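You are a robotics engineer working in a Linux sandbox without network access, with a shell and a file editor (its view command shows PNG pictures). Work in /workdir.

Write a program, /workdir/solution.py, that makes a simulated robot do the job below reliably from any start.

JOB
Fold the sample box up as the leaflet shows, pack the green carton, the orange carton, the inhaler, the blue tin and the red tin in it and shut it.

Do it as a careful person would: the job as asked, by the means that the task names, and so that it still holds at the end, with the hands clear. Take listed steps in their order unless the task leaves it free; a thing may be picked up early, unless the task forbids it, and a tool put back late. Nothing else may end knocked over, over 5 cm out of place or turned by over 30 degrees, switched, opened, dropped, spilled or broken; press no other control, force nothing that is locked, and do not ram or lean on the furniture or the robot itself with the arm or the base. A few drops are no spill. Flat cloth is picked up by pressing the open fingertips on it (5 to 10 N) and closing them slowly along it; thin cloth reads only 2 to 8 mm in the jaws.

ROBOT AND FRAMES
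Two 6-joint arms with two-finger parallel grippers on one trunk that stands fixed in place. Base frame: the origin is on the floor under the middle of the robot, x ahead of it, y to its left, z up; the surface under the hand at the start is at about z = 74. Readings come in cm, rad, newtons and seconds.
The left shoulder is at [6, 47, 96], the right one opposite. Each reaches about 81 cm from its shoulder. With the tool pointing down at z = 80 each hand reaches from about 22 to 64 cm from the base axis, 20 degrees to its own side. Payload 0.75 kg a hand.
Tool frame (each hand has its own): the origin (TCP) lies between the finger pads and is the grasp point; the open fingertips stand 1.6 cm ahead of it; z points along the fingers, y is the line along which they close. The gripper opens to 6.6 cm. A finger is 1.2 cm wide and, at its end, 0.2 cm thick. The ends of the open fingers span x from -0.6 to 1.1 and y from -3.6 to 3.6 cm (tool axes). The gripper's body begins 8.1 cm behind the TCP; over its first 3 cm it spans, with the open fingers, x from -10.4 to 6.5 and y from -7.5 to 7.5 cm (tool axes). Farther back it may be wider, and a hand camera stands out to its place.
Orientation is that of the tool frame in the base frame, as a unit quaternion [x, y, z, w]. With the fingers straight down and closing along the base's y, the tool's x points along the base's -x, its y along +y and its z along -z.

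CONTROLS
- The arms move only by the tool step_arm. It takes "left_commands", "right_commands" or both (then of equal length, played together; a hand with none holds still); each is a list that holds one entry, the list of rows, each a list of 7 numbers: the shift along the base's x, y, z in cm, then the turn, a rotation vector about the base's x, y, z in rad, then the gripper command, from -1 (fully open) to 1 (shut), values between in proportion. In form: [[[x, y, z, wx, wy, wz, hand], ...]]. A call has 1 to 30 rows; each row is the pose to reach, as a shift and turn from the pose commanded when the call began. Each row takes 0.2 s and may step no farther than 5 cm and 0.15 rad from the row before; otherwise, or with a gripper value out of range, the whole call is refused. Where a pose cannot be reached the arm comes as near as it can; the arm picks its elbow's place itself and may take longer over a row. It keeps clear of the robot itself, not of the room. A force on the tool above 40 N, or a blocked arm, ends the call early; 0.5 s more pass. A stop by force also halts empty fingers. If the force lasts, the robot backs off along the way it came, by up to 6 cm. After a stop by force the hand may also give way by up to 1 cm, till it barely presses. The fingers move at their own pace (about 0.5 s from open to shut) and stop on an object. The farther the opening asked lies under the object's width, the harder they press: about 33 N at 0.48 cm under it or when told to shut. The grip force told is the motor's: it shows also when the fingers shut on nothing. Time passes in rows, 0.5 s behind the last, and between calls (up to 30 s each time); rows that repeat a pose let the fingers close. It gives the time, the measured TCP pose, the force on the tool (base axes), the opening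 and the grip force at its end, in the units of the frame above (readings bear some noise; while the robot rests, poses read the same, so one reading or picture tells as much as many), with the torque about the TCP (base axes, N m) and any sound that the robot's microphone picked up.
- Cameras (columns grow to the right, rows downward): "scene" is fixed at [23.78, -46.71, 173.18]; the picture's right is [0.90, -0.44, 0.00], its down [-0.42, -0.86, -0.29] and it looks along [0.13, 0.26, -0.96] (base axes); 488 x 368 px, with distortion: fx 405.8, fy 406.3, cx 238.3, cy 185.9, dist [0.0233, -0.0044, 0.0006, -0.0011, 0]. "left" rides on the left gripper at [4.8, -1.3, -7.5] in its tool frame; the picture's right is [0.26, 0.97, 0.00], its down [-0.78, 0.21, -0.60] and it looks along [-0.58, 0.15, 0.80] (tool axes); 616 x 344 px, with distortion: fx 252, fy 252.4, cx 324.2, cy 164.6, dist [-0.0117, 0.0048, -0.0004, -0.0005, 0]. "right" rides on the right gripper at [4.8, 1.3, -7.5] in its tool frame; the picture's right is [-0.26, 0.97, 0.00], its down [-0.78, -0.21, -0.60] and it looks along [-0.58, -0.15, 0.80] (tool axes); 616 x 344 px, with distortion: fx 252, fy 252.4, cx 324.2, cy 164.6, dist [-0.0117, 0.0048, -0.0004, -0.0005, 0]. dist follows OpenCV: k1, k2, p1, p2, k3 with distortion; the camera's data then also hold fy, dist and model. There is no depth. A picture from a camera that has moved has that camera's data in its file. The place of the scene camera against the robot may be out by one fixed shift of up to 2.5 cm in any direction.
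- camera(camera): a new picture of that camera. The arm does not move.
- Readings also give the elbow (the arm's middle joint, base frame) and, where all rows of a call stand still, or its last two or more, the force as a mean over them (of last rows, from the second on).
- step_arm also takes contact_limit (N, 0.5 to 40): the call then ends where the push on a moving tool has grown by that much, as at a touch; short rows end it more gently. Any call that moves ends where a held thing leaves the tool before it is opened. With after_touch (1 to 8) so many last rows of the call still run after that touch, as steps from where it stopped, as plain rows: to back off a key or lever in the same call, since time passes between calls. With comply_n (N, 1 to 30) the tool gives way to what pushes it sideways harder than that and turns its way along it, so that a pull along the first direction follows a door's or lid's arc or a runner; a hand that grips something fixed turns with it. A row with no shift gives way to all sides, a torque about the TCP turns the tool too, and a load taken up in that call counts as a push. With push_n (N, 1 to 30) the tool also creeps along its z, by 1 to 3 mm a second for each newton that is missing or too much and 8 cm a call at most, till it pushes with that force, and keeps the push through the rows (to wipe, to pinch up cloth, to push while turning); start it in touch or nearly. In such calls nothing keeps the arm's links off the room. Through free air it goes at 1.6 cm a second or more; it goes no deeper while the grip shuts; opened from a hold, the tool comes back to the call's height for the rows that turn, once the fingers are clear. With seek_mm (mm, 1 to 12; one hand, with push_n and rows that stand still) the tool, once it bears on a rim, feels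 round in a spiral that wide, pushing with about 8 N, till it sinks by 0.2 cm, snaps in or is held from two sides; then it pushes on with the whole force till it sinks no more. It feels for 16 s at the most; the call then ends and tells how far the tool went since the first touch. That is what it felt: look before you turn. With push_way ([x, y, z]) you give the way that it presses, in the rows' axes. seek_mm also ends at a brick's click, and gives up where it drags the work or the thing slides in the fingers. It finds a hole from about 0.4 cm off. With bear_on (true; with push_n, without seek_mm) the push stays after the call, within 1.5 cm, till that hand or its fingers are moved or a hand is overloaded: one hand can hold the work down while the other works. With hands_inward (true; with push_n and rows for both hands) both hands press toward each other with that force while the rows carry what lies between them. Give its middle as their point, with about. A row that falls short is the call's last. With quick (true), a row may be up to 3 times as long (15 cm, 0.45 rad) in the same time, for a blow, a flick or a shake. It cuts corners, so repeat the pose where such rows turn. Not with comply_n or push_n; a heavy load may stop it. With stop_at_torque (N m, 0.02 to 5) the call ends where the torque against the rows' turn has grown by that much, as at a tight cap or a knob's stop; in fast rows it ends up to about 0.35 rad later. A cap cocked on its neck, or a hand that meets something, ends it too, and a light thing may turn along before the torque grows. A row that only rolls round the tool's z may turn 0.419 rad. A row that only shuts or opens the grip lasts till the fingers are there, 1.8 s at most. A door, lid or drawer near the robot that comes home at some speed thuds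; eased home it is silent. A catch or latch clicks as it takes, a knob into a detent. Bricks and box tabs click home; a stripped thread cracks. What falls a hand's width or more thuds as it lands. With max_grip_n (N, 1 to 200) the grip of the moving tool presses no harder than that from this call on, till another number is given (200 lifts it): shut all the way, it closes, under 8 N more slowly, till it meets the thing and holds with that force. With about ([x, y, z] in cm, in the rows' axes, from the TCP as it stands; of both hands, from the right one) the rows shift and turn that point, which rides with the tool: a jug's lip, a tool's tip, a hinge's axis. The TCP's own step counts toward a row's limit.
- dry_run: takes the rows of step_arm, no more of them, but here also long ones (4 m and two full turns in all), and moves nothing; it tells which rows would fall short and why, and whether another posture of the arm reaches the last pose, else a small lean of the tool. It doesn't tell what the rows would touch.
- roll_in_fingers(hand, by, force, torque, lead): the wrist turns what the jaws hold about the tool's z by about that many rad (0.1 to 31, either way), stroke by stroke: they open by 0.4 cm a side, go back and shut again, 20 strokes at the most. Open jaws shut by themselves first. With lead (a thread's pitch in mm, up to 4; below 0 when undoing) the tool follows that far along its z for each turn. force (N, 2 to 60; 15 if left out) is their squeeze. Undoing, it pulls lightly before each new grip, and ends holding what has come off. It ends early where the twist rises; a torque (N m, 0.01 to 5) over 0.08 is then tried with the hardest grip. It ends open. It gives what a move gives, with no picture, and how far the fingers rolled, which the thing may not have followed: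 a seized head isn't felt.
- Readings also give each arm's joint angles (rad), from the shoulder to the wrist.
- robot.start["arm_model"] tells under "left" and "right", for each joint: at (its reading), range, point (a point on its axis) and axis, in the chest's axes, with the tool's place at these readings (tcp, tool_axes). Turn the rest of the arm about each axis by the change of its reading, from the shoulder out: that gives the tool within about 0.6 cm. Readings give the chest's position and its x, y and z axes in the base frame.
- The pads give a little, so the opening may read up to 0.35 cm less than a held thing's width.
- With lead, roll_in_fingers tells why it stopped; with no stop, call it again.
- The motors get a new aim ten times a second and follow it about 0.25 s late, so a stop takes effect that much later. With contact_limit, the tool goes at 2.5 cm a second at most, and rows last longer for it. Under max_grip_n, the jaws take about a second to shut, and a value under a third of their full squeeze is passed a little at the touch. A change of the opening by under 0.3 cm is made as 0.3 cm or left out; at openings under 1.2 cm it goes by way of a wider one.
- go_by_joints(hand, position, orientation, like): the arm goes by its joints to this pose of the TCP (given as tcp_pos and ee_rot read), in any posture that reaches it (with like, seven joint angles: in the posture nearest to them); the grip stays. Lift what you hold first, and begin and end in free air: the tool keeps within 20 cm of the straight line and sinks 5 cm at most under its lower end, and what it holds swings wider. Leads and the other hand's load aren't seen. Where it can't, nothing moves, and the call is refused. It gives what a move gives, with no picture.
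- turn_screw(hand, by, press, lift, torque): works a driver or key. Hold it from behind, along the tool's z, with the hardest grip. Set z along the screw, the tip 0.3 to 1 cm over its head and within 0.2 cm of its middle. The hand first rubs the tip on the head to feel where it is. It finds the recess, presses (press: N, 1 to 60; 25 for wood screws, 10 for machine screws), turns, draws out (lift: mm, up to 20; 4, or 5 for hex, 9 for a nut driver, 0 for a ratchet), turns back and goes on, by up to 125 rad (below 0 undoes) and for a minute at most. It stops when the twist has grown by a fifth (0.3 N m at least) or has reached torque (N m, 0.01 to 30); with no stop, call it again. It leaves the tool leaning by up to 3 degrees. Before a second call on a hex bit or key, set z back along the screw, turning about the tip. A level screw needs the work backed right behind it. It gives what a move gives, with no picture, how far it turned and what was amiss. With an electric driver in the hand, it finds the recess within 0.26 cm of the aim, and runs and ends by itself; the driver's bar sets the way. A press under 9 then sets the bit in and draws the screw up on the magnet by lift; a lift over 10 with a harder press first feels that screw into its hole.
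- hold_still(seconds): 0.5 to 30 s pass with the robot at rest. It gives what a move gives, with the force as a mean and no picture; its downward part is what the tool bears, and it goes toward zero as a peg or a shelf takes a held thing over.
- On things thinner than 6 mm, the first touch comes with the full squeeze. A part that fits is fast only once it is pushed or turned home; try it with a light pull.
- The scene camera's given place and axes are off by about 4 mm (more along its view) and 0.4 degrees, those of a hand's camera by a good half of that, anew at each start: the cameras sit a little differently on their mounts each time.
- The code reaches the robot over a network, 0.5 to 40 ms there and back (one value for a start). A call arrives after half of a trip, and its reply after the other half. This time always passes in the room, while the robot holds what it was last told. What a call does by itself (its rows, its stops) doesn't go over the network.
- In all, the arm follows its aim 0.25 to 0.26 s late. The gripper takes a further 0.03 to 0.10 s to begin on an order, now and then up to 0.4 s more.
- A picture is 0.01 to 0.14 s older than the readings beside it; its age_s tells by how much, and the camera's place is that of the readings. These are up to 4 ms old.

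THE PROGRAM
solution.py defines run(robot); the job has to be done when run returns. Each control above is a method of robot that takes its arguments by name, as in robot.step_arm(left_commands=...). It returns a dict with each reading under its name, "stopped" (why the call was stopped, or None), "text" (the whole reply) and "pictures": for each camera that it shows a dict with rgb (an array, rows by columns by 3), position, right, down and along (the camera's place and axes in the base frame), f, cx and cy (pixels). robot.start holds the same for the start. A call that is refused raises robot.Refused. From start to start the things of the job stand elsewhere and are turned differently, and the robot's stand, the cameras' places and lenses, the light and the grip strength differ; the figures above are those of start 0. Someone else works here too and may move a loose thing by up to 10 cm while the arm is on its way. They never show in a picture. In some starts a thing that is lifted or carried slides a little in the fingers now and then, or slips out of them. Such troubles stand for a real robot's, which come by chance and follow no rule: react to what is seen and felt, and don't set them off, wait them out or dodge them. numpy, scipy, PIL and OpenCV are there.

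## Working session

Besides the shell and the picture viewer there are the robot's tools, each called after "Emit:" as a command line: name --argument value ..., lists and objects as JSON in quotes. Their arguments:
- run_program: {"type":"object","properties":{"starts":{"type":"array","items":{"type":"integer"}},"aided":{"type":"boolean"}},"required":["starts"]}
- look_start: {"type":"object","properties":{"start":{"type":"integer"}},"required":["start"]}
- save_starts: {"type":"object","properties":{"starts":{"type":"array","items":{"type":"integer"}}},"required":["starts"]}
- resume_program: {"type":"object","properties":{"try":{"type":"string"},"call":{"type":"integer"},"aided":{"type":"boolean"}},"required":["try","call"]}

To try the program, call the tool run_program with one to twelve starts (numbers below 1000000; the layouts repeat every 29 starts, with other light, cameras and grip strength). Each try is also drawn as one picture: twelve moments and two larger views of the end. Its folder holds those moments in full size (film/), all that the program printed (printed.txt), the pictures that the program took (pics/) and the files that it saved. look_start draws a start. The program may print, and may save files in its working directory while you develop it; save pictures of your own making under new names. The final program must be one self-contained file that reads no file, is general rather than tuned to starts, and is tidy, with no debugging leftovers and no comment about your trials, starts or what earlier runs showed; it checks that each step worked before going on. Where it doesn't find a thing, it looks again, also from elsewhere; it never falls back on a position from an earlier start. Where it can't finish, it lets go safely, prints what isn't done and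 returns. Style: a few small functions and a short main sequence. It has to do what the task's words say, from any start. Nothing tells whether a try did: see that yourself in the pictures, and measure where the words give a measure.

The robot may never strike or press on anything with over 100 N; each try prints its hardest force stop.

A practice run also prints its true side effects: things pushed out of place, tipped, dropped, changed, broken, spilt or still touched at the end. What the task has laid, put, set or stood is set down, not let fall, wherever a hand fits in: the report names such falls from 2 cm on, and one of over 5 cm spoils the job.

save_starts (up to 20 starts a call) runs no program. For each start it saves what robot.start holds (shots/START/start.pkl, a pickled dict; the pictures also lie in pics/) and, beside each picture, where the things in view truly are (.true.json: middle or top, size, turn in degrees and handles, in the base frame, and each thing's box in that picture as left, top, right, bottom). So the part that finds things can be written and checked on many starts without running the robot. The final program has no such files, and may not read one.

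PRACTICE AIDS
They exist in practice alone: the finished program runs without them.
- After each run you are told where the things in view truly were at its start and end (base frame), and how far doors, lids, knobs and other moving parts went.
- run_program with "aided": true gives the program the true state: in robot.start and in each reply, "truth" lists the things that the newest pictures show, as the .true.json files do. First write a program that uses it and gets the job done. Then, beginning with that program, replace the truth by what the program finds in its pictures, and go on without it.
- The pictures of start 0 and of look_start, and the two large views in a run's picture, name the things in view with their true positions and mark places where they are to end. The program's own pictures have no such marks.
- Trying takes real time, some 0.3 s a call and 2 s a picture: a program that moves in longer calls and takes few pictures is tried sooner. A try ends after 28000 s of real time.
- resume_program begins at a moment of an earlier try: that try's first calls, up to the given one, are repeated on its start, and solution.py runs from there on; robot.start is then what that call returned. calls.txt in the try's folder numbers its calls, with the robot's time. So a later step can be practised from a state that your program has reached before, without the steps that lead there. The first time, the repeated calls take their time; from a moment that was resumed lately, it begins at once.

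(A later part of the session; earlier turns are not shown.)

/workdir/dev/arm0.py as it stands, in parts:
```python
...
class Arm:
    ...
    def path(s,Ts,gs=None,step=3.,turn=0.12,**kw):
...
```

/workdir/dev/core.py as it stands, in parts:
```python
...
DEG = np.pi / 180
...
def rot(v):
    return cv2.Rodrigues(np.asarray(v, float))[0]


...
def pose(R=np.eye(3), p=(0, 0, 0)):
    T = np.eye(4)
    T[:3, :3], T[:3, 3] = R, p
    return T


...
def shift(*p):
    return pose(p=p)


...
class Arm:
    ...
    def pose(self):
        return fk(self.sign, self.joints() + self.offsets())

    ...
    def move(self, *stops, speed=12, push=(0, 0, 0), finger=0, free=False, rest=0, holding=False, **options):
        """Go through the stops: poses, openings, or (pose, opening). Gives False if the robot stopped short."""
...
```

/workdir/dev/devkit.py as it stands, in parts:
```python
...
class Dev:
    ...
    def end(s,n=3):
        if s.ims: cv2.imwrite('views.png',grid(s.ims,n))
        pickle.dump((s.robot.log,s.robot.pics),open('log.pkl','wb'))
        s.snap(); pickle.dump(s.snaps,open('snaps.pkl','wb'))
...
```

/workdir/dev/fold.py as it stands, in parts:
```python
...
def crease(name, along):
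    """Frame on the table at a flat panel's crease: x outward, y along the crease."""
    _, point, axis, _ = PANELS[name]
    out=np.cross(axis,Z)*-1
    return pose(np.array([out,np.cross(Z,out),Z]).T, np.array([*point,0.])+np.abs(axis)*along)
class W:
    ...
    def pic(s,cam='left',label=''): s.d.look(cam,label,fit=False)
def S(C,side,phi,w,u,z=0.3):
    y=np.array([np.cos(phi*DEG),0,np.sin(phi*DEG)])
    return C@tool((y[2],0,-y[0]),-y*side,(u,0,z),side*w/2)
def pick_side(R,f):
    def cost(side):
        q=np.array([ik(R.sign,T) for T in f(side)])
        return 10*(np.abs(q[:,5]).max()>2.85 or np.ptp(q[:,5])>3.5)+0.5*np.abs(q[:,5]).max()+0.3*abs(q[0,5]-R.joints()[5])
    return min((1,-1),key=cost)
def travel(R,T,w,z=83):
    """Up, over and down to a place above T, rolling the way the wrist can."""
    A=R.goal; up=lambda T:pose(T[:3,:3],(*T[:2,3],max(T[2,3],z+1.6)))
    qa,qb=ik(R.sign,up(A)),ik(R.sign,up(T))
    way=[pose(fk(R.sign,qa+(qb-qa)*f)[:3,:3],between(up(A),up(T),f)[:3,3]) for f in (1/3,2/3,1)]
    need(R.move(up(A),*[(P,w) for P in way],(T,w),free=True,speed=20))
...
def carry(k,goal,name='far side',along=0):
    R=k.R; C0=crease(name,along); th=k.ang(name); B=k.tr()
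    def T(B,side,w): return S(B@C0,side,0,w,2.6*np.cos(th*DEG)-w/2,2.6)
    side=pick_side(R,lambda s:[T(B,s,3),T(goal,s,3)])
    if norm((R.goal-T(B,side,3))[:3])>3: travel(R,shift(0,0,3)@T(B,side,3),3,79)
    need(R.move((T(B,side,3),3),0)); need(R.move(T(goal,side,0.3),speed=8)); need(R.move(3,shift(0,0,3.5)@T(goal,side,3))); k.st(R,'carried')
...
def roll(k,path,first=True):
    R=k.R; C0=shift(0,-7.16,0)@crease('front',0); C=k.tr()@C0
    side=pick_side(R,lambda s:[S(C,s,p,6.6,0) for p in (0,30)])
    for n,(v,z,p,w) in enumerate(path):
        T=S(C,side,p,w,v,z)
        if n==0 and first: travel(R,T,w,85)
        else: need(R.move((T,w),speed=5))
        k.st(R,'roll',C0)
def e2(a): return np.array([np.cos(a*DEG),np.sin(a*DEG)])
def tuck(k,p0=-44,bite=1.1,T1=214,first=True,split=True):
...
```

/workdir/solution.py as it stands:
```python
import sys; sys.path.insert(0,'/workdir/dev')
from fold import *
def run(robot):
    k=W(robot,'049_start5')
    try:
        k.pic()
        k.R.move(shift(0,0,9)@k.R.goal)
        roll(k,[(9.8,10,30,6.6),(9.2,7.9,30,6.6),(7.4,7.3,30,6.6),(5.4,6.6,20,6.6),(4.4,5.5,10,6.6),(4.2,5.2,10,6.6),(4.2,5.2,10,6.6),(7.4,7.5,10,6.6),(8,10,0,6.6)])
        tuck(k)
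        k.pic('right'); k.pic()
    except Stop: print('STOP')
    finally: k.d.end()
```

```bash
cd /workdir; cat dev/core.py; cat dev/devkit.py; cat dev/mock.py
```

```text
import re

import cv2
import numpy as np
from numpy.linalg import inv, norm
from scipy.spatial.transform import Rotation

X, Y, Z = np.eye(3)
DEG = np.pi / 180
TABLE = 74.0


# ---------------------------------------------------------------- geometry

def rot(v):
    return cv2.Rodrigues(np.asarray(v, float))[0]


def rotvec(R):
    return Rotation.from_matrix(R).as_rotvec()


def pose(R=np.eye(3), p=(0, 0, 0)):
    T = np.eye(4)
    T[:3, :3], T[:3, 3] = R, p
    return T


def twist(d):
    return pose(rot(d[:3]), d[3:])


def at(T, p):
    return np.asarray(p, float) @ T[:3, :3].T + T[:3, 3]


def turn(axis, angle, point):
    """The motion that turns about a line."""
    R, point = rot(np.asarray(axis) * angle), np.asarray(point, float)
    return pose(R, point - R @ point)


def shift(*p):
    return pose(p=p)


def unit(v):
    return np.asarray(v, float) / norm(v)


def between(A, B, f):
    return pose(rot(rotvec(B[:3, :3] @ A[:3, :3].T) * f) @ A[:3, :3], A[:3, 3] + (B[:3, 3] - A[:3, 3]) * f)


def fractions(count):
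    count = max(1, int(np.ceil(count)))
    return np.arange(1, count + 1) / count


# ---------------------------------------------------------------- arm kinematics (sign: right 1, left -1)

LIMITS = np.array([[-3.05, 3.05], [-1.81, 1.22], [0.035, 3.1], [-3.05, 3.05], [-1.83, 2.19], [-3.05, 3.05]])
LINKS = ((0, 0, 0), (6, 0, 30), (0, 0, 30), (0, 0, 0), (0, 0, 0), (0, 0, 19.97))
MOUNT = {'right': twist([-0.448, -0.582, 1.759, 4.8, 1.3, -7.5]), 'left': twist([-0.544, -0.418, 1.264, 4.8, -1.3, -7.5])}
SIGN = {'right': 1, 'left': -1}


def chain(sign, q):
    """The frames behind each joint; the last is the tool's."""
    T, frames = shift(6, -47 * sign, 96), []
    for axis, angle, link in zip((Z * sign, Y, Y, Z * sign, Y, Z * sign), q, LINKS):
        R = rot(axis * angle)
        T = T @ pose(R, R @ link)
        frames.append(T)
    return frames


def fk(sign, q):
    return chain(sign, q)[-1]


def ik(sign, T):
    """Joint angles, elbow up. Beyond its reach the arm is taken as stretched."""
    w = T[:3, 3] - LINKS[5][2] * T[:3, 2] - (6, -47 * sign, 96)
    upper, bend = np.hypot(6, 30), np.arctan2(6, 30)
    elbow = np.arccos(np.clip((w @ w - upper ** 2 - 900) / (60 * upper), -1, 1))
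    lift = np.arctan2(np.hypot(w[0], w[1]), w[2]) - np.arctan2(30 * np.sin(elbow), upper + 30 * np.cos(elbow))
    waist = np.arctan2(w[1], w[0])
    M = (rot(Z * waist) @ rot(Y * (lift + elbow))).T @ T[:3, :3]
    roll, pitch, spin = np.arctan2(M[1, 2], M[0, 2]), np.arccos(np.clip(M[2, 2], -1, 1)), np.arctan2(M[2, 1], -M[2, 0])
    return np.array([waist * sign, lift - bend, elbow + bend, roll * sign, pitch, spin * sign])


# ---------------------------------------------------------------- the box: u across, v toward the front wall, z up

CARD = 0.3


def _panels():
    """name: (parent, point on the crease, crease axis, outline of the flat blank)"""
    def both(*pts):
        return list(pts) + [(-u, v) for u, v in pts[::-1]]
    P = {'base': (None, (0, 0), X, both((9.15, -7.16), (9.15, 7.16))),
         'front': ('base', (0, 7.16), X, both((9.3, 7.16), (9.3, 12.06))),
         'top': ('front', (0, 12.06), X, both((8.86, 12.06), (8.86, 12.74))),
         'inner': ('top', (0, 12.74), X, both((8.86, 12.74), (8.57, 17.43))),
         'back': ('base', (0, -7.16), -X, both((9.15, -12.04), (9.15, -7.16))),
         'lid': ('back', (0, -12.04), -X, both((8.68, -25.36), (8.68, -12.04))),
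         'flap': ('lid', (0, -25.36), -X, both((7.0, -29.35), (8.17, -25.36)))}
    for s, n in ((1, 'far '), (-1, 'near ')):
        def one(*pts):
            return [(s * u, v) for u, v in pts][::s]
        P[n + 'side'] = ('base', (s * 9.15, 0), -s * Y, one((9.15, -6.83), (14.02, -6.83), (14.02, 6.83), (9.15, 6.83)))
        P[n + 'front ear'] = (n + 'side', (0, 6.83), X,
                              one((9.45, 6.83), (13.83, 6.83), (13.83, 10.8), (12.83, 12.79), (9.45, 12.79)))
        P[n + 'back ear'] = (n + 'side', (0, -6.83), -X,
                             one((9.45, -12.49), (12.83, -12.49), (13.83, -10.5), (13.83, -6.83), (9.45, -6.83)))
        P[n + 'wing'] = ('lid', (s * 8.68, 0), -s * Y, one((8.68, -24.65), (12.74, -23.07), (12.74, -17.2), (11.69, -15.15),
                                                          (10.42, -13.51), (9.6, -13.0), (8.68, -12.75)))
        P[n + 'tab'] = ('inner', (0, 17.43), X, one((3.35, 17.41), (6.75, 17.41), (6.65, 17.73), (3.45, 17.73)))
    return P


PANELS = _panels()
NAMES = list(PANELS)
OUTLINE, STEP, LINE = range(3)


def panel_frames(angles):
    """For each panel, the motion from the flat blank (its mid-plane at z = 0) into the box frame."""
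    F = []
    for (parent, point, axis, _), angle in zip(PANELS.values(), angles):
        F.append(F[NAMES.index(parent)] @ turn(axis, angle, (*point, 0)) if parent else shift(0, 0, CARD / 2))
    return np.array(F)


class Edges:
    """Points along the card's edges, creases and slots, and the faces that hide them."""

    def __init__(self):
        self.faces, rows = [], []
        self.moved_by = np.zeros((len(NAMES), len(NAMES)))
        for k, (name, (parent, point, axis, outline)) in enumerate(PANELS.items()):
            if parent:
                self.moved_by[k] = self.moved_by[NAMES.index(parent)]
                self.moved_by[k, k] = 1
            A = np.c_[np.array(outline), np.zeros(len(outline))]
            D = np.roll(A, -1, 0) - A
            N = np.cross(D / norm(D, axis=1)[:, None], Z)
            self.faces.append((np.r_[N, [Z, -Z]], np.r_[(N * A).sum(1), CARD / 2, CARD / 2]))
            for a, d, n in zip(A, D, N):
                crease = parent not in (None, 'front', 'top', 'inner') and abs(n @ axis) + abs((a - (*point, 0)) @ n) < 0.01
                count = max(1, int(norm(d) / 0.6))
                rows += [[k, *(a + d * (i + 0.5) / count + Z * up * CARD / 2), *unit(d), *n, up, crease and up > 0]
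                         for i in range(count) for up in (1, -1)]
        rows += [[0, s * u, 6.45, 0.05, *X, *Y, 1, 2] for s in (1, -1) for u in np.linspace(3.8, 6.3, 5)]
        rows = np.array(rows)
        self.panel, self.point, self.along, self.out = rows[:, 0].astype(int), rows[:, 1:4], rows[:, 4:7], rows[:, 7:10]
        self.up, self.crease, self.slot = rows[:, 10], rows[:, 11] == 1, rows[:, 11] == 2

    def cast(self, F, eye, rays):
        depth = np.full(len(rays), np.inf)
        for T, (N, offset) in zip(F, self.faces):
            N = N @ T[:3, :3].T
            slope = rays @ N.T + 1e-12
            t = (offset - N @ (eye - T[:3, 3])) / slope
            enter, leave = np.where(slope < 0, t, 0).max(1), np.where(slope > 0, t, np.inf).min(1)
            depth = np.where(enter < leave, np.minimum(depth, enter), depth)
        return depth

    def visible(self, pic, C, angles):
        """The edges that a camera at C (box frame) sees: pixels, normals, kinds, widths and Jacobians."""
        F = panel_frames(angles)
        R = F[self.panel, :3, :3]
        P, along, out = (np.einsum('nij,nj->ni', R, v) for v in (self.point, self.along, self.out))
        P += F[self.panel, :3, 3]
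        eye, face = C[:3, 3], R[:, :, 2] * self.up[:, None]
        view = P - eye
        a, b, dist = (face * view).sum(1), (out * view).sum(1), norm(view, axis=1)
        line = (self.crease & (np.abs(angles[self.panel]) < 0.15) | self.slot) & (a < 0)
        q = view @ C[:3, :3]
        px = pixels(pic, q)
        i = np.flatnonzero((line | (a * b < 0) & ~self.slot) & (q[:, 2] > 2) & inside(pic, px, 4))
        i = i[self.cast(F, eye, view[i] / dist[i, None]) > dist[i] - np.where(self.slot[i], 0.35, 0.05)]
        side = np.cross(along[i], view[i])
        slant = norm(side, axis=1)
        side *= (np.sign(((out + face)[i] * side).sum(1)) / slant)[:, None]
        tangent, across, outward = (pixels(pic, q[i] + 0.05 * v @ C[:3, :3]) - px[i] for v in (along[i], out[i], side))
        n = tangent[:, ::-1] * (-1, 1)
        n *= (np.sign((n * outward).sum(1)) / norm(n, axis=1))[:, None]
        behind = np.array([self.cast(F, eye, view[i] / dist[i, None] + side * off)
                           for off in (1 / pic['f'], 3 / pic['f'] + 0.4 / dist[i, None])])
        step = (behind > dist[i] + 0.8).all(0) & np.isfinite(behind[0])
        kind = np.select([line[i], np.isinf(behind).all(0), step], [LINE, OUTLINE, STEP], -1)
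        width = np.where(kind == LINE, np.maximum(1, np.abs((across * n).sum(1)) * 2.9), 1)
        keep = (kind >= 0) & (slant > 0.25 * dist[i])
        i, n = i[keep], n[keep]
        g = pic['f'] / q[i, 2:] * np.c_[n, -(n * q[i, :2]).sum(1) / q[i, 2]]
        axes = np.array([T[:3, :3] @ p[2] for T, p in zip(F, PANELS.values())])
        points = np.array([at(T, (*p[1], 0)) for T, p in zip(F, PANELS.values())])
        by_angle = np.einsum('nkj,nj->nk', np.cross(axes, P[i, None] - points), g @ C[:3, :3].T) * self.moved_by[self.panel[i]]
        return px[i], n, kind[keep], width[keep], np.c_[np.cross(g, q[i]), -g], by_angle, self.panel[i]


EDGES = Edges()


# ---------------------------------------------------------------- pictures

def pixels(pic, q):
    x, y = q[..., 0] / q[..., 2], q[..., 1] / q[..., 2]
    k1, k2, p1, p2 = pic.get('dist', np.zeros(4))[:4]
    r = np.minimum(x * x + y * y, 4)
    d = 1 + k1 * r + k2 * r * r
    return np.stack([pic['f'] * (x * d + 2 * p1 * x * y + p2 * (r + 2 * x * x)) + pic['cx'],
                     pic.get('fy', pic['f']) * (y * d + p1 * (r + 2 * y * y) + 2 * p2 * x * y) + pic['cy']], -1)


def inside(pic, px, margin):
    return ((px > margin) & (px < np.array(pic['rgb'].shape[1::-1]) - 1 - margin)).all(-1)


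def given_pose(pic):
    u, _, v = np.linalg.svd(np.array([pic['right'], pic['down'], pic['along']]).T)
    return pose(u @ v, pic['position'])


def channels(pic):
    """Brownness, brightness and a mask of the robot's dark parts."""
    im = cv2.GaussianBlur(pic['rgb'].astype(np.float32), (0, 0), 0.8) + 6
    brown, top = np.log(im[..., 0] / im[..., 2]), im.max(2)
    dark = ((top < 85) & (brown < 0.3) | (top < 40)).astype(np.uint8)
    dark = cv2.dilate(cv2.morphologyEx(dark, cv2.MORPH_OPEN, np.ones((5, 5))), np.ones((7, 7)))
    return np.dstack([brown, np.log(im.mean(2)), dark]).astype(np.float32)


def match(img, px, n, kind, width, reach):
    """Search along each normal. Gives the offset, whether an edge was found, and whether the place is in view."""
    s = np.arange(-reach - 4, reach + 4.01, 0.5)
    profile = 0
    for o in (-1.5, 0, 1.5):
        m = (px[:, None] + (n[:, None] * s[:, None] + n[:, None, ::-1] * (-o, o)) * width[:, None, None]).astype(np.float32)
        profile = profile + cv2.remap(img, m[..., 0], m[..., 1], cv2.INTER_LINEAR, borderValue=(0, 0, 9)) / 3

    def tap(channel, *offsets):
        return np.array([profile[:, 8 + k:len(s) - 8 + k, channel] for k in offsets])
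    flanks = tap(1, -7, 7)
    e = np.choose(kind[:, None], [(tap(0, -3, -2) - tap(0, 2, 3)).mean(0) / 0.1, np.abs(tap(1, -2) - tap(1, 2))[0] / 0.06,
                                  ((flanks.min(0) + flanks.mean(0)) / 2 - tap(1, 0)[0]) / 0.035])
    hidden, s = tap(2, -3, 0, 3).sum(0) > 0.01, s[8:-8]
    peak = (e >= np.roll(e, 1, 1)) & (e > np.roll(e, -1, 1)) & (e > 1) & ~hidden
    score = peak * np.minimum(e, 3) * np.exp(-0.85 * (s / reach) ** 2)
    j, r = score[:, 1:-1].argmax(1) + 1, np.arange(len(px))
    a, b, c = e[r, j - 1], e[r, j], e[r, j + 1]
    seen = ~hidden[:, len(s) // 2]
    return (s[j] + 0.25 * np.clip((a - c) / np.minimum(a - 2 * b + c, -1e-6), -1, 1)) * width, (score[r, j] > 0) & seen, seen


# ---------------------------------------------------------------- what is known: calibration, box pose, crease angles

class Belief:
    """A Kalman filter over joint offsets, camera mounts, the box's pose and its crease angles."""
    JOINTS = {'right': slice(0, 6), 'left': slice(12, 18)}
    CAMERA = {'right': slice(6, 12), 'left': slice(18, 24), 'scene': slice(24, 30)}
    BOX, ANGLES = slice(30, 36), slice(36, 36 + len(NAMES))

    def __init__(self):
        arm = np.r_[np.array([1, 0.6, 0.6, 2, 1.5, 2.5]) * DEG, [0.3 * DEG] * 3, [0.3] * 3]
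        sd = np.r_[arm, arm, [0.5 * DEG] * 3, [1.5] * 3, np.full(6 + len(NAMES), 1e-4)]
        self.x, self.P = np.zeros(len(sd)), np.diag(sd ** 2)

    def reset(self, index, value, sd):
        self.P[index, :] = self.P[:, index] = 0
        self.x[index], self.P[index, index] = value, sd ** 2

    def place(self, x, y, yaw, sd, sd_yaw):
        for k, (value, s) in enumerate(((0, 1e-4), (0, 1e-4), (yaw, sd_yaw), (x, sd), (y, sd), (TABLE, 1e-3))):
            self.reset(self.BOX.start + k, value, s)

    def nudged(self, sd, sd_yaw):
        """The box may have slid on the table."""
        k = self.BOX.start + np.arange(2, 5)
        self.P[k, k] += np.array([sd_yaw * DEG, sd, sd]) ** 2

    def expect(self, name, degrees, sd):
        self.reset(self.ANGLES.start + NAMES.index(name), degrees * DEG, sd * DEG)

    def angle(self, name):
        return self.x[self.ANGLES][NAMES.index(name)] / DEG

    def doubt(self, name):
        return np.sqrt(np.diag(self.P)[self.ANGLES][NAMES.index(name)]) / DEG

    def box(self, x=None):
        b = (self.x if x is None else x)[self.BOX]
        return pose(rot(Z * b[2]) @ rot((b[0], b[1], 0)), b[3:])

    def panel(self, name):
        return panel_frames(self.x[self.ANGLES])[NAMES.index(name)]

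    def camera(self, name, pic, x=None):
        """Where the camera that took this picture truly was."""
        x = self.x if x is None else x
        C = given_pose(pic)
        if name in SIGN:
            read = C @ inv(MOUNT[name])
            q = ik(SIGN[name], read)
            C = fk(SIGN[name], q + x[self.JOINTS[name]]) @ inv(fk(SIGN[name], q)) @ C
        return C @ twist(x[self.CAMERA[name]])

    def fit(self, name, pic, reaches):
        """Fit the box to a picture. Gives the new state, its covariance, and how well the edges were met."""
        img, size = channels(pic), len(self.x)
        play = np.repeat([0.08 * DEG, 0.04] if name in SIGN else [0.01 * DEG, 0.01], 3)
        W = np.diag(np.r_[np.zeros(size), play ** -2.])
        W[:size, :size] = inv(self.P)
        x0 = np.r_[self.x, np.zeros(6)]

        def view(x):
            return inv(self.box(x)) @ self.camera(name, pic, x) @ twist(x[size:])
        x, back = x0.copy(), inv(view(x0))
        A = np.zeros((6, len(x)))
        for k in np.r_[self.JOINTS.get(name, []), self.CAMERA[name], self.BOX, size:size + 6].astype(int):
            D = back @ view(x0 + 1e-5 * (np.arange(len(x)) == k))
            A[:, k] = np.array([D[2, 1], D[0, 2], D[1, 0], *D[:3, 3]]) / 1e-5
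        for reach in reaches:
            px, n, kind, width, by_camera, by_angle, panel = EDGES.visible(pic, view(x), x[self.ANGLES])
            if len(px) < 5:
                return None
            offset, found, seen = match(img, px, n, kind, width, reach)
            J = by_camera @ A
            J[:, self.ANGLES] = by_angle
            dx = np.zeros(len(x))
< truncated lines 334-374 >
...ide):
        self.robot, self.belief, self.side, self.sign = robot, belief, side, SIGN[side]
        self.reading, self.width = robot.start, robot.start[side + '_gripper_width']
        self.wanted, self.drag, self.push, self.crept = self.joints(), np.zeros(6), np.zeros(3), False
        self.aim = fk(self.sign, self.wanted - SAG * loads(self.sign, self.wanted, self.push, 0)[0])

    def joints(self):
        return np.delete(self.reading[self.side + '_joint angles'], 2)

    def offsets(self):
        return self.belief.x[Belief.JOINTS[self.side]]

    def pose(self):
        return fk(self.sign, self.joints() + self.offsets())

    @property
    def goal(self):
        return fk(self.sign, self.wanted + self.offsets())

    def opening(self):
        return self.reading[self.side + '_gripper_width']

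    def move(self, *stops, speed=12, push=(0, 0, 0), finger=0, free=False, rest=0, holding=False, **options):
        """Go through the stops: poses, openings, or (pose, opening). Gives False if the robot stopped short."""
        rows, A, w0, drag, pushed, push = [], self.goal, self.width, self.drag, self.push, np.array(push, float)
        q0 = self.joints() if free else self.wanted
        for stop in stops:
            B, w1 = stop if isinstance(stop, tuple) else (A, stop) if np.isscalar(stop) else (stop, w0)
            d, r = B[:3, 3] - A[:3, 3], rotvec(B[:3, :3] @ A[:3, :3].T)
            for f in fractions(max(norm(d) / (0.2 * speed), norm(r) / min(0.13, 0.02 * speed), norm(push - pushed) / 10,
                                   abs(w1 - w0) / (0.2 * speed))):
                q = ik(self.sign, between(A, B, f)) - self.offsets()
                weight, load = loads(self.sign, q, pushed + (push - pushed) * f, finger)
                lead = -SOFT * load if push.any() else q - q0
                drag, q0 = np.clip(drag + lead / (0.1 * DEG), -1, 1), q
                aim = fk(self.sign, q - SAG * weight - SOFT * load + drag * (STICK + RUB * np.abs(weight)))
                last = rows[-1][0] if rows else self.aim
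                far = max(norm(aim[:3, 3] - last[:3, 3]) / 4.8, norm(rotvec(aim[:3, :3] @ last[:3, :3].T)) / 0.14)
                rows += [(between(last, aim, g), w0 + (w1 - w0) * f, q, drag) for g in fractions(far)]
            A, w0, pushed = B, w1, push
        rows += rows[-1:] * max(rest, int(rows[-1][1] != (rows[-2][1] if rows[1:] else self.width)))
        rows = [(T, w, q, drag) for (T, _, q, drag), w in zip(rows, [self.width] + [row[1] for row in rows])]
        while rows:
            part, rows = rows[:30], rows[30:]
            commands = [[*(T[:3, 3] - self.aim[:3, 3]), *rotvec(T[:3, :3] @ self.aim[:3, :3].T),
                         float(np.clip(1 - 2 * w / OPEN, -1, 1))] for T, w, _, _ in part]
            self.reading = self.robot.step_arm(**{self.side + '_commands': [commands]}, **options)
            (self.aim, self.width, self.wanted, self.drag), self.push = part[-1], push
            if self.reading['stopped'] or 'out of reach' in self.reading['text']:
                self.wanted, self.push = self.joints(), np.zeros(3)
                sag = 0 if self.reading['stopped'] else SAG * loads(self.sign, self.wanted, self.push, 0)[0]
                self.aim = fk(self.sign, self.wanted - sag)
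                let_go = re.search(r'row (\d+).*left the tool', self.reading['stopped'] or '')
                if holding or not let_go:
                    return False
                rows = part[max(0, min(int(let_go[1]), len(part)) - 2):] + rows
        self.crept |= 'push_n' in options
        if free:
            read, meant = fk(self.sign, self.joints()), fk(self.sign, self.wanted)
            miss = np.clip(read[:3, 3] - meant[:3, 3], -1.5, 1.5) * (0.35, 0.35, 0.9 if self.crept else 0.35)
            self.aim = pose(self.aim[:3, :3] @ rot(0.35 * rotvec(meant[:3, :3].T @ read[:3, :3])), self.aim[:3, 3] + miss)
            self.crept = False
        return True

    def press(self, *stops, force=13, **options):
        """Move while bearing down on the table."""
        return self.move(*stops, push=-(force + 2) * Z, push_n=force, push_way=[0, 0, -1], **options)

    def settle(self, tolerance=0.12):
        """In free air: correct till the tool is where it is meant to be."""
        for _ in range(4):
            if norm(self.pose()[:3, 3] - self.goal[:3, 3]) < tolerance:
                break
            self.move(self.goal, free=True)
import pickle, os, time
from core import *
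np.set_printoptions(precision=2,suppress=True,linewidth=170)
TRUE={'front':'front wall','top':'wall top','inner':'inner wall','back':'back wall','lid':'lid','flap':'lid flap'}
for a,b in (('far','left'),('near','right')):
    TRUE.update({a+' side':b+' side',a+' front ear':b+' front ear',a+' back ear':b+' back ear',a+' wing':b+' lid wing'})
SHORT={n:''.join(w[0] for w in n.split()).upper() if ' ' in n else n for n in TRUE}
class Proxy:
    def __init__(s,robot,n=0): s._r=robot; s.n=n; s.start=robot.start; s.Refused=robot.Refused; s.last=robot.start; s.log=[]; s.pics=[]; s.before=lambda:None
    def __getattr__(s,name):
        f=getattr(s._r,name)
        def call(**kw):
            s.before(); r=f(**kw); s.n+=1; s.last=r
            if name=='camera': s.pics.append((s.n,kw['camera'],r['pictures'][kw['camera']],r.get('truth')))
            else:
                s.log.append((s.n,name,kw,{k:v for k,v in r.items() if k!='pictures'}))
                ex=[l for l in r['text'].split('\n') if 'reach' in l or not l.startswith(('left','right','chest','t:','stop'))]
                if r.get('stopped') or ex: print('  !',s.n,(r.get('stopped') or '')[:80],ex)
            return r
        return call
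def truth(robot):
    T={t['name'].replace('sample box ',''):t for t in robot.last.get('truth') or []}
    b=T.get('sample box'); s=''
    if b: s='box %s %s tilt %s | '%(b['centre'],round((b['yaw']+360)%360-180),b['tilt'])
    return s+' '.join('%s=%.1f'%(SHORT[n],T[m]['now']) for n,m in TRUE.items() if m in T and abs(T[m]['now'])>0.25)
def believed(b):
    x=b.x[b.BOX]
    return 'box [%.1f %.1f] %.1f | '%(x[3],x[4],x[2]/DEG)+' '.join('%s=%d~%d'%(SHORT[n],round(b.angle(n)),b.doubt(n)) for n in TRUE if abs(b.angle(n))>0.25)
def draw(pic,f,sc=1,label=''):
    im=cv2.resize(np.ascontiguousarray(pic['rgb'][:,:,::-1]),None,fx=sc,fy=sc,interpolation=cv2.INTER_CUBIC)
    if f:
        for p,t,ok,s in zip(f['px'],f['kind'],f['met'],f['seen']):
            if s: cv2.circle(im,tuple(((p+0.5)*sc-0.5).round().astype(int)),1,((0,255,0),(255,255,0),(0,255,255))[t] if ok else (0,0,255),-1)
    cv2.putText(im,label,(4,16),0,0.55,(255,0,255),2)
    return im
def grid(ims,n):
    ims=list(ims); h=max(i.shape[0] for i in ims); w=max(i.shape[1] for i in ims)
    ims=[cv2.copyMakeBorder(i,0,h-i.shape[0],0,w-i.shape[1],0) for i in ims]
    while len(ims)%n: ims.append(ims[0]*0)
    return np.vstack([np.hstack(ims[i:i+n]) for i in range(0,len(ims),n)])
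class Dev:
    def __init__(s,robot,ck=None):
        s.robot=Proxy(robot); s.b=Belief(); s.ims=[]
        s.R=Arm(s.robot,s.b,'right'); s.L=Arm(s.robot,s.b,'left')
        s.snaps={}; s.robot.before=s.snap; s.K=None
        if ck:
            d=pickle.load(open('/workdir/runs/'+(ck if ck.endswith('pkl') else ck+'/snaps.pkl'),'rb'))
            if 'n' not in d:
                s.snaps=d; d=min(d.values(),key=lambda v:abs(v['t']-robot.start['t'])); print('resumed at',d['n'])
                s.snaps={k:v for k,v in s.snaps.items() if k<=d['n']}
            s.robot.n=d['n']; s.b.x,s.b.P=d['x'].copy(),d['P'].copy(); s.K=d.get('K')
            s.R.__dict__.update(d['R']); s.L.__dict__.update(d['L'])
    def snap(s):
        f=lambda a:{k:({q:w for q,w in v.items() if q not in('pictures','truth','text','arm_model')} if k=='reading' else v) for k,v in a.__dict__.items() if k not in('robot','belief')}
        s.snaps[s.robot.n]=dict(n=s.robot.n,t=s.robot.last.get('t',-99),x=s.b.x.copy(),P=s.b.P.astype(np.float64).copy(),R=f(s.R),L=f(s.L),K=s.K)
    def ck(s,name):
        f=lambda a:{k:v for k,v in a.__dict__.items() if k not in('robot','belief')}
        pickle.dump(dict(n=s.robot.n,x=s.b.x,P=s.b.P,R=f(s.R),L=f(s.L)),open(name+'.pkl','wb')); print('CK',name,s.robot.n)
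    def look(s,name,label='',fit=True,**kw):
        pic=s.robot.camera(camera=name)['pictures'][name]
        f=s.b.update(name,pic,**kw) if fit else None
        s.ims.append(draw(pic,f,label='%d %s'%(s.robot.n,label)))
        if fit: print('look',s.robot.n,name,label,*(('met %d/%d'%(f['met'].sum(),f['seen'].sum()),believed(s.b)) if f else ()),'|| TRUE',truth(s.robot))
    def state(s,a,label=''):
        Bi=inv(s.b.box()); T=a.pose()
        print('  ',s.robot.n,label,a.side[0],'tip',at(Bi@T,(0,0,1.6)),'err',Bi[:3,:3]@(T[:3,3]-a.goal[:3,3]),'rot',Bi[:3,:3]@rotvec(T[:3,:3]@a.goal[:3,:3].T)/DEG,'w',a.opening(),'gf',a.reading[a.side+'_grip_force'],'F',Bi[:3,:3]@a.reading[a.side+'_wrist_force'],'|',truth(s.robot))
    def end(s,n=3):
        if s.ims: cv2.imwrite('views.png',grid(s.ims,n))
        pickle.dump((s.robot.log,s.robot.pics),open('log.pkl','wb'))
        s.snap(); pickle.dump(s.snaps,open('snaps.pkl','wb'))
DOWN=np.diag([-1.,1,-1])
def reach_ok(a,T,m=0.08):
    q=ik(a.sign,T)
    return q[2]>0.45 and np.all(q>LIMITS[:,0]+m) and np.all(q<LIMITS[:,1]-m) and abs(q[3])<1.8 and q[4]>0.3
def calibrate(d,NR=8,NL=6):
    rng=np.random.default_rng(1); R,L=d.R,d.L
    box=[t for t in d.robot.start['truth'] if t['name']=='sample box'][0]; c=np.array(box['centre'])
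    d.b.place(c[0],c[1],((box['yaw']+360)%360-180)*DEG,0.3,DEG)
    L.move(pose(DOWN,(32,32,105)),free=True)
    for a,N in ((R,NR),(L,NL)):
        n=0
        for it in range(20000):
            if n>=N: break
            tilt=rng.uniform(-0.6,0.6,2) if a is R else rng.uniform(-0.9,0.9,2)
            Rm=rot([*tilt,0])@rot(Z*rng.uniform(-1.7,1.7))@DOWN
            look=Rm@np.array([-0.42,-0.15*a.sign,0.9])
            if look[2]>-0.7: continue
            cam=c+[*rng.uniform(-6,6,2),0]+(Y*5 if a is L else 0)-look*rng.uniform(22,28)
            p=cam-Rm@np.array([4.8,1.3*a.sign,-7.5]); T=pose(Rm,p); wr=p-20*Rm[:,2]
            if p[2]<82 or p[0]<26 or p[0]>42 or wr[0]>45 or wr[0]<22 or not reach_ok(a,T): continue
            w=rotvec(Rm@a.goal[:3,:3].T)
            if n and not 0.6<norm(w)<1.4: continue
            if not all(reach_ok(a,pose(rot(w*f)@a.goal[:3,:3],a.goal[:3,3]*(1-f)+p*f)) for f in (0.25,0.5,0.75)): continue
            a.move(T,free=True); err(d,a); d.look(a.side,reaches=(22,22,14,14,8,4,3,3)); n+=1
        a.move(pose(DOWN,(32,-35*a.sign,98)),free=True)
    d.look('scene',reaches=(16,12,8,4,3,3)); print(d.b.x[:30]); d.ims=[]
def tool(z,y,tip,offset=0):
    """The tool pose whose fingers point along z and close along y, with the point `offset` along y from the tips' middle at tip."""
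    z=unit(z); y=unit(np.asarray(y,float)-z*(z@y)); R=np.array([np.cross(y,z),y,z]).T
    return pose(R,np.asarray(tip,float)-R@(TIP+Y*offset))
def tips(d,a):
    T=inv(d.b.box())@a.pose(); w=a.opening()/2
    return at(T,TIP-Y*w),at(T,TIP+Y*w)
def watch(d,a,eye,target):
    look=unit(np.array(target,float)-eye); right=unit(np.cross(look,Z)); C=pose(np.array([right,np.cross(look,right),look]).T,eye)
    best=None
    for spin in np.arange(0,360,10)*DEG:
        T=C@pose(rot(Z*spin))@inv(MOUNT[a.side])
        if reach_ok(a,T) and (best is None or T[2,2]<best[2,2]): best=T
    return best
def st(d,a,label=''):
    Bi=inv(d.b.box()); T=a.pose()
    print(d.robot.n,label,a.side[0],'tips',*tips(d,a),'w',a.opening(),'gf',a.reading[a.side+'_grip_force'],'F',(Bi[:3,:3]@a.reading[a.side+'_wrist_force']).round(),'|',truth(d.robot))
def lean(a,p,deg):
    """Finger direction leaning from the arm's shoulder toward p."""
    h=unit(np.r_[np.asarray(p)[:2]-(6,-47*a.sign),0])
    return h*np.sin(deg*DEG)-Z*np.cos(deg*DEG), np.cross(Z,h)

def err(d,a,label=''):
    T=a.pose(); print(d.robot.n,label,a.side[0],'err',T[:3,3]-a.goal[:3,3],(rotvec(T[:3,:3]@a.goal[:3,:3].T)/DEG).round(1),'dq',(a.joints()-a.wanted)/DEG)
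def tbox(robot):
    b=[t for t in robot.last['truth'] if t['name']=='sample box'][0]
    ax=[t for t in robot.last['truth'] if t['name'] in('sample box front wall','sample box back wall','sample box left side','sample box right side')]
    yaw=(b['yaw']-180)*DEG
    if ax:
        a=np.arctan2(ax[0]['axis'][1],ax[0]['axis'][0]); yaw+=(a-yaw+np.pi/4)%(np.pi/2)-np.pi/4
    return pose(rot(Z*yaw),(*b['centre'][:2],74))
def tang(robot,n):
    return [t['now'] for t in robot.last['truth'] if t['name']=='sample box '+TRUE[n]][0]
class Track:
    def __init__(s,d):
        if d.K is None: d.K=d.b.box()@inv(tbox(d.robot))
        s.d=d; s.K=d.K
    def __call__(s):
        B=s.K@tbox(s.d.robot); s.d.b.x[32:35]=np.arctan2(B[1,0],B[0,0]),B[0,3],B[1,3]; return s.d.b.box()
"""python dev/mock.py RUN CALL: run solution.py against a kinematic stand-in, to catch errors and unreachable poses."""
import sys,os,pickle,runpy,copy; sys.path.insert(0,'/workdir/dev')
from core import *
out=sys.stdout
class Mock:
    class Refused(Exception): pass
    def __init__(s,run,call):
        log,pics=pickle.load(open(f'/workdir/runs/{run}/log.pkl','rb')); s.pics=pics
        r=min(log,key=lambda e:abs(e[0]-call))[3]; s.r=copy.deepcopy(r); s.start=copy.deepcopy(r); s.aim={}; s.n=call
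        sn=pickle.load(open(f'/workdir/runs/{run}/snaps.pkl','rb')); d=min(sn.values(),key=lambda v:abs(v['t']-r['t']))
        s.aim={'right':d['R']['aim'],'left':d['L']['aim']}
    def step_arm(s,**kw):
        s.n+=1
        for side in SIGN:
            if not kw.get(side+'_commands'): continue
            rows=kw.get(side+'_commands')
            if not rows: continue
            rows=np.array(rows[0]); assert len(rows)<=30; A=s.aim[side]; prev=np.zeros(7); bad=None
            for w in rows:
                if norm(w[:3]-prev[:3])>5 or norm(rotvec(rot(w[3:6])@rot(prev[3:6]).T))>0.15: raise s.Refused('far')
                prev=w; T=pose(rot(w[3:6])@A[:3,:3],A[:3,3]+w[:3]); q=ik(SIGN[side],T)
                if q[2]<0.3 or (q<LIMITS[:,0]).any() or (q>LIMITS[:,1]).any() or q[4]<0.15: bad=q
            if bad is not None: print('call',s.n,side,'LIMIT',bad.round(2),file=out)
            s.aim[side]=T; q=q+SAG*loads(SIGN[side],q,np.zeros(3),0)[0]
            s.r[side+'_joint angles']=list(np.insert(q,2,0)); s.r[side+'_gripper_width']=round(max(0.2,(1-w[6])*3.3),2)
        s.r['t']+=0.5+0.2*len(rows); s.r['stopped']=None; s.r['text']=''
        return copy.deepcopy(s.r)
    def dry_run(s,**kw): return dict(text='')
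    def hold_still(s,seconds): s.n+=1; s.r['t']+=seconds; return copy.deepcopy(s.r)
    def camera(s,camera):
        s.n+=1; return dict(pictures={camera:s.pics[-1][2]},truth=s.r.get('truth'),text='')
os.makedirs('/tmp/mock',exist_ok=True); m=Mock(sys.argv[1],int(sys.argv[2])); os.chdir('/tmp/mock')
runpy.run_path('/workdir/solution.py')['run'](m); print('mock ok; calls',m.n,'t',round(m.r['t']),file=out)
```

```bash
cd /workdir; sed -n 325,380p dev/core.py; ls runs/050_start5 runs/049_start5; tail -30 runs/049_start5/log.txt; cat runs/050_start5/log.txt
```

```text
            A[:, k] = np.array([D[2, 1], D[0, 2], D[1, 0], *D[:3, 3]]) / 1e-5
        for reach in reaches:
            px, n, kind, width, by_camera, by_angle, panel = EDGES.visible(pic, view(x), x[self.ANGLES])
            if len(px) < 5:
                return None
            offset, found, seen = match(img, px, n, kind, width, reach)
            J = by_camera @ A
            J[:, self.ANGLES] = by_angle
            dx = np.zeros(len(x))
            for k in range(5):
                sd = max(0.7, reach / (2 + k)) * np.sqrt(width)
                w = (found & ((kind == OUTLINE) | (reach <= 10))) / (1 + ((offset - J @ dx) / sd) ** 2) ** 2 / (4 * sd ** 2)
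                H = J.T @ (J * w[:, None]) + W
                dx = np.linalg.solve(H, J.T @ (w * offset) - W @ (x - x0))
            x += dx
        met = found & (np.abs(offset - J @ dx) < 1.5 * np.sqrt(width))
        return dict(x=x[:size], P=inv(H)[:size, :size], px=px, kind=kind, met=met, seen=seen, panel=panel)

    def update(self, name, pic, reaches=(14, 10, 7, 4, 3, 3)):
        f = self.fit(name, pic, reaches)
        if f:
            self.x, self.P = f['x'], (f['P'] + f['P'].T) / 2
        return f


# ---------------------------------------------------------------- moving

OPEN, TIP = 6.6, np.array([0.2, 0, 1.6])
SAG = np.array([0.145, 0.145, 0.145, 0.6, 0.45, 0.6]) * DEG     # a joint's give, for each N m of the arm's weight
SOFT = np.array([0.19, 0.19, 0.19, 0.6, 0.5, 0.6]) * DEG        # and for each N m of a push
STICK = np.array([0.13, 0.22, 0.25, 0.2, 0.24, 0.19]) * DEG     # what friction holds back without load
RUB = np.array([0.05, 0.09, 0.055, 0.1, 0.1, 0.1]) * DEG        # and for each N m


def loads(sign, q, push, finger):
    """The joints' torques from the arm's weight, and from a push of the fingertip that lies `finger` along y."""
    F = [shift(6, -47 * sign, 96)] + chain(sign, q)
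    p = np.array([T[:3, 3] for T in F])
    axes = np.array([T[:3, :3] @ axis for T, axis in zip(F, (Z * sign, Y, Y, Z * sign, Y, Z * sign))])

    def torques(last, point, force):
        return (axes * np.cross(point - p[:6], force)).sum(1) * (np.arange(6) <= last) / 100
    weight = torques(1, p[1:3].mean(0), -7.8 * Z) + torques(2, p[2:4].mean(0), -7.8 * Z) + torques(5, at(F[6], -11 * Z), -8.3 * Z)
    return weight, torques(5, at(F[6], TIP + finger * Y), -push)


class Arm:
    """Moves the true tool along poses, leading each joint by what its give and its friction hold back."""

    def __init__(self, robot, belief, side):
        self.robot, self.belief, self.side, self.sign = robot, belief, side, SIGN[side]
        self.reading, self.width = robot.start, robot.start[side + '_gripper_width']
        self.wanted, self.drag, self.push, self.crept = self.joints(), np.zeros(6), np.zeros(3), False
        self.aim = fk(self.sign, self.wanted - SAG * loads(self.sign, self.wanted, self.push, 0)[0])

    def joints(self):
runs/049_start5:
calls.txt
film
film.png
log.pkl
log.txt
pics
printed.txt
snaps.pkl
solution.py
views.png

runs/050_start5:
calls.txt
film
film.png
log.pkl
log.txt
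pics
printed.txt
snaps.pkl
solution.py
views.png
186 t235 edge (-1.6 0.2 0.6) (5.0 0.1 0.2) w6.60 g0 F(13 -10 5) [37.9, -17.3, 74.1] 10  
187 t238 caught (-1.2 0.2 0.3) (4.9 0.2 0.2) w6.08 g7 F(10 -8 17) [37.9, -17.3, 74.1] 10  top=2
188 t241 stroke (0.2 0.3 0.7) (0.2 0.3 0.7) w0.00 g5 F(0 0 3) [37.8, -17.7, 74.2] 11  top=10
190 t244 open (0.1 -0.5 2.3) (6.7 -0.6 2.2) w6.60 g0 F(-8 9 1) [37.8, -17.7, 74.2] 11  
192 t247 edge (-1.7 0.5 0.6) (4.9 0.5 0.1) w6.60 g0 F(13 -10 4) [37.8, -17.9, 74.2] 11  
193 t249 caught (-1.1 0.4 0.4) (5.0 0.4 0.3) w6.04 g6 F(9 -8 15) [37.8, -18.0, 74.1] 11  top=12 inner=1
194 t253 stroke (-0.1 0.2 0.5) (3.2 0.2 4.0) w4.78 g10 F(4 -3 17) [37.8, -18.4, 74.2] 11  top=47 inner=15 FFE=65 NFE=74
196 t256 open (-0.0 -0.4 2.3) (6.4 -0.5 2.4) w6.40 g0 F(-8 9 1) [37.8, -18.4, 74.2] 11  top=21 inner=1
198 t258 edge (-2.0 0.5 0.7) (4.6 0.4 0.2) w6.60 g0 F(11 -10 4) [37.8, -18.4, 74.2] 11  
199 t260 caught (-1.7 0.4 0.3) (4.3 0.5 0.2) w6.04 g7 F(3 -2 18) [37.8, -18.3, 74.1] 11  top=22 inner=3
200 t264 stroke (-0.2 0.5 0.5) (2.8 0.5 3.7) w4.36 g9 F(3 -1 16) [37.9, -19.1, 74.2] 12  top=62 inner=13 NBE=70
202 t267 open (-0.1 -0.1 2.0) (6.5 -0.1 2.0) w6.60 g0 F(-8 8 2) [37.9, -19.1, 74.2] 12  front=-0 top=23 inner=2 FBE=74
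204 t269 edge (-2.2 0.4 0.6) (4.4 0.3 0.1) w6.60 g0 F(13 -12 4) [37.9, -19.1, 74.2] 12  
205 t272 caught (-1.8 0.3 0.3) (4.0 0.4 0.2) w5.82 g1 F(7 -7 17) [37.9, -19.1, 74.1] 12  top=28
206 t276 stroke (-0.6 0.5 0.5) (-0.4 0.5 0.7) w0.26 g11 F(-6 3 17) [37.9, -19.4, 74.1] 12  top=126 inner=9 FFE=79 NFE=79
208 t280 open (-0.5 0.2 1.3) (6.1 0.3 1.2) w6.60 g0 F(-7 8 3) [37.9, -19.5, 74.2] 10  top=66 inner=4 FS=74 FFE=66 NFE=75
211 t287 fourbar (-3.7 0.0 0.4) (-2.2 -0.0 1.7) w1.98 g0 F(3 -1 15) [37.7, -19.6, 74.2] 10  top=139 inner=9 FFE=88 NFE=88
213 t290 open (-3.6 -0.1 1.7) (3.0 -0.1 1.7) w6.57 g0 F(-6 8 2) [37.7, -19.8, 74.2] 10  top=77 inner=4 FFE=66 NFE=75
217 t295 edge (-1.2 0.4 0.6) (5.4 0.4 0.1) w6.60 g1 F(9 -9 5) [37.7, -19.8, 74.2] 10  
218 t297 caught (-0.8 0.3 0.4) (5.1 0.4 0.3) w5.92 g4 F(3 -2 16) [37.7, -19.8, 74.1] 10  front=2 top=87
219 t301 stroke (0.2 0.4 0.5) (3.4 0.5 3.9) w4.65 g10 F(3 -2 16) [37.8, -20.4, 74.1] 11  front=45 top=94 inner=1 FFE=76 NFE=78
221 t304 open (0.3 0.2 2.0) (6.9 0.2 2.0) w6.57 g0 F(-5 6 1) [37.8, -20.4, 74.2] 11  front=18 top=78 inner=4 FFE=66 NFE=75
223 t306 edge (-1.9 0.5 0.6) (4.7 0.5 0.1) w6.60 g0 F(10 -9 4) [37.8, -20.4, 74.2] 11  
224 t309 caught (-1.4 0.3 0.3) (4.6 0.4 0.3) w5.95 g6 F(5 -5 17) [37.8, -20.4, 74.1] 11  
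225 t312 stroke (0.0 0.3 0.5) (3.0 0.3 3.6) w4.32 g10 F(3 -3 17) [37.8, -21.2, 74.1] 11  front=66 top=72 inner=2 FS=71 FFE=82 NFE=82
227 t315 open (-0.1 -0.0 1.8) (6.5 -0.1 1.8) w6.55 g0 F(-4 6 -0) [37.8, -21.2, 74.2] 11  front=25 top=78 FS=73 FFE=66 NS=72 NFE=75
229 t318 edge (-2.0 0.3 0.6) (4.6 0.3 0.1) w6.60 g1 F(9 -10 4) [37.8, -21.2, 74.2] 11  
230 t320 caught (-1.7 0.2 0.4) (4.2 0.3 0.3) w5.94 g0 F(6 -7 17) [37.8, -21.2, 74.1] 11  front=27
231 t324 stroke (-0.2 0.4 0.5) (1.8 0.4 2.5) w2.82 g10 F(-2 5 19) [37.9, -22.2, 74.1] 11  front=95 top=54 FS=75 FFE=113 NS=76 NFE=114
233 t326 open (-0.2 -0.1 1.4) (6.4 -0.1 1.4) w6.60 g0 F(-5 6 2) [37.9, -22.1, 74.2] 11  front=48 top=62 FFE=74 NS=77 NFE=76
resumed at 233
236 t330 roll (9.8 -0.1 10.2) (15.5 -0.1 13.5) w6.60 g0 F(6 -10 -3) [37.9, -22.1, 74.2] 11  front=48 top=62 inner=2 FS=74 FFE=74 FBE=74 NS=77 NFE=76
237 t331 roll (9.2 0.1 8.0) (14.9 0.1 11.4) w6.60 g0 F(1 -1 4) [37.9, -22.1, 74.2] 11  front=44 top=70 FFE=72
238 t332 roll (7.7 0.1 7.5) (13.5 0.0 10.8) w6.59 g0 F(5 -9 -4) [37.9, -22.2, 74.2] 11  front=47 top=81 inner=3 FS=73
239 t333 roll (6.9 0.1 7.0) (13.1 0.1 9.4) w6.57 g0 F(-3 7 4) [38.0, -22.5, 74.1] 11  front=50 top=88 inner=4 FFE=78 NS=76 NFE=77
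240 t334 roll (6.1 -0.1 6.1) (12.6 -0.1 7.4) w6.57 g0 F(-3 7 8) [38.0, -22.5, 74.1] 11  front=59 top=94 FS=79 FFE=96 NS=80 NFE=95
241 t335 roll (5.8 -0.0 5.4) (12.4 -0.1 5.4) w6.60 g0 F(-6 11 23) [38.0, -22.5, 74.1] 11  front=61 top=101 inner=8 FS=88 FFE=100 NS=88 NFE=100
  ! 242 stopped in row 4 (right hand): the force on the tool passed its limit at 45 N (t []
STOP
```

View /workdir/start0/pics/000_scene.png

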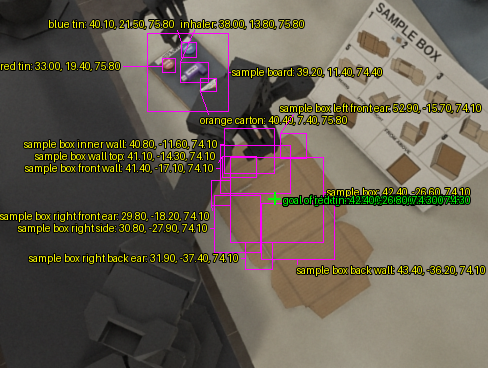

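```bash
cd /workdir; cat > solution.py <<'E'
import sys; sys.path.insert(0,'/workdir/dev')
from fold import *
def run(robot):
    k=W(robot,'049_start5')
    try:
        k.pic()
        k.R.move(shift(0,0,9)@k.R.goal)
        B=k.tr(); C0=crease('far side',0); side=pick_side(k.R,lambda s:[S(B@C0,s,0,3,0)])
        travel(k.R,shift(0,0,3)@S(B@C0,side,0,3,2.6*np.cos(75*DEG)-1.5,2.6),3,84)
        carry(k,pose(rot(Z*12*DEG),(36,-29,74)))
        roll(k,[(9.8,10,30,6.6),(9.2,7.9,30,6.6),(7.4,7.3,30,6.6),(5.4,6.6,20,6.6),(5.0,6.2,20,6.6),(5.0,6.2,20,6.6),(7.4,7.5,10,6.6),(8,10,0,6.6)])
        tuck(k)
        k.pic('right'); k.pic()
    except Stop: print('STOP')
    finally: k.d.end()
E
python dev/mock.py 049_start5 233
```

```text
call 249 right LIMIT [ 1.16  1.47  0.2  -0.45  2.13  0.85]
call 250 right LIMIT [ 1.16  1.43  0.2  -0.45  2.14  0.85]
call 251 right LIMIT [ 1.16  1.47  0.2  -0.45  2.12  0.85]
call 252 right LIMIT [ 1.16  1.43  0.2  -0.46  2.13  0.85]
call 253 right LIMIT [ 1.16  1.48  0.2  -0.45  2.13  0.85]
call 254 right LIMIT [ 1.14  1.5   0.2  -0.46  2.09  0.85]
call 255 right LIMIT [ 1.14  1.5   0.2  -0.46  2.09  0.85]
call 256 right LIMIT [ 1.12  1.27  0.54 -0.38  1.89  0.92]
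call 257 right LIMIT [ 0.64  1.79  0.88  2.86  2.64 -0.73]
call 258 right LIMIT [ 0.28  1.24  1.64  1.76  1.95 -1.35]
mock ok; calls 264 t 375
```

```bash
cd /workdir; cat > /tmp/a.py <<'E'
import sys; sys.path.insert(0,'/workdir/dev')
from fold import *
C0=shift(0,-7.16,0)@crease('front',0)
def edge(F,T): return np.array([7.16,0.15])+4.9*e2(F)+0.68*e2(min(T-4,F+100))+4.69*e2(T)
for B in (pose(rot(Z*12*DEG),(36,-29,74)),pose(rot(Z*0*DEG),(37,-28,74)),pose(rot(Z*0*DEG),(32,-24,74))):
  C=B@C0
  for side in (1,-1):
    def hand(E,p,w,bite,gap=0):
        tip=E+bite*e2(p-90)-gap*e2(p); return S(C,side,p,w,*tip)
    print(side,*[ik(1,T).round(2) for T in (hand(edge(48,126),-44,6.6,-1.5,.55),hand(edge(66,170),0,5.4,1.1),hand(edge(84,214),44,5.4,1.1))])
E
python /tmp/a.py
```

```text
1 [ 1.05  0.74  1.44 -0.48  1.58 -2.15] [ 0.71  0.38  2.    0.    0.77 -2.64] [0.28 0.49 2.18 1.18 0.85 2.22]
-1 [ 1.04  0.75  1.42 -0.49  1.59  0.98] [0.7  0.39 1.98 0.   0.77 0.49] [ 0.28  0.49  2.17  1.17  0.85 -0.91]
1 [ 0.96  0.89  1.14 -0.42  1.76 -2.12] [ 0.69  0.44  1.89  0.    0.82 -2.45] [0.31 0.48 2.21 1.38 0.74 2.24]
-1 [ 0.96  0.9   1.12 -0.42  1.77  1.01] [0.69 0.45 1.87 0.   0.82 0.69] [ 0.31  0.48  2.19  1.37  0.74 -0.89]
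1 [ 1.08  0.92  1.08 -0.35  1.83 -2.03] [ 0.85  0.42  1.92  0.    0.8  -2.29] [0.49 0.43 2.32 1.63 0.66 2.14]
-1 [ 1.07  0.93  1.07 -0.35  1.84  1.1 ] [0.85 0.43 1.91 0.   0.81 0.85] [ 0.49  0.44  2.31  1.61  0.66 -0.99]
```

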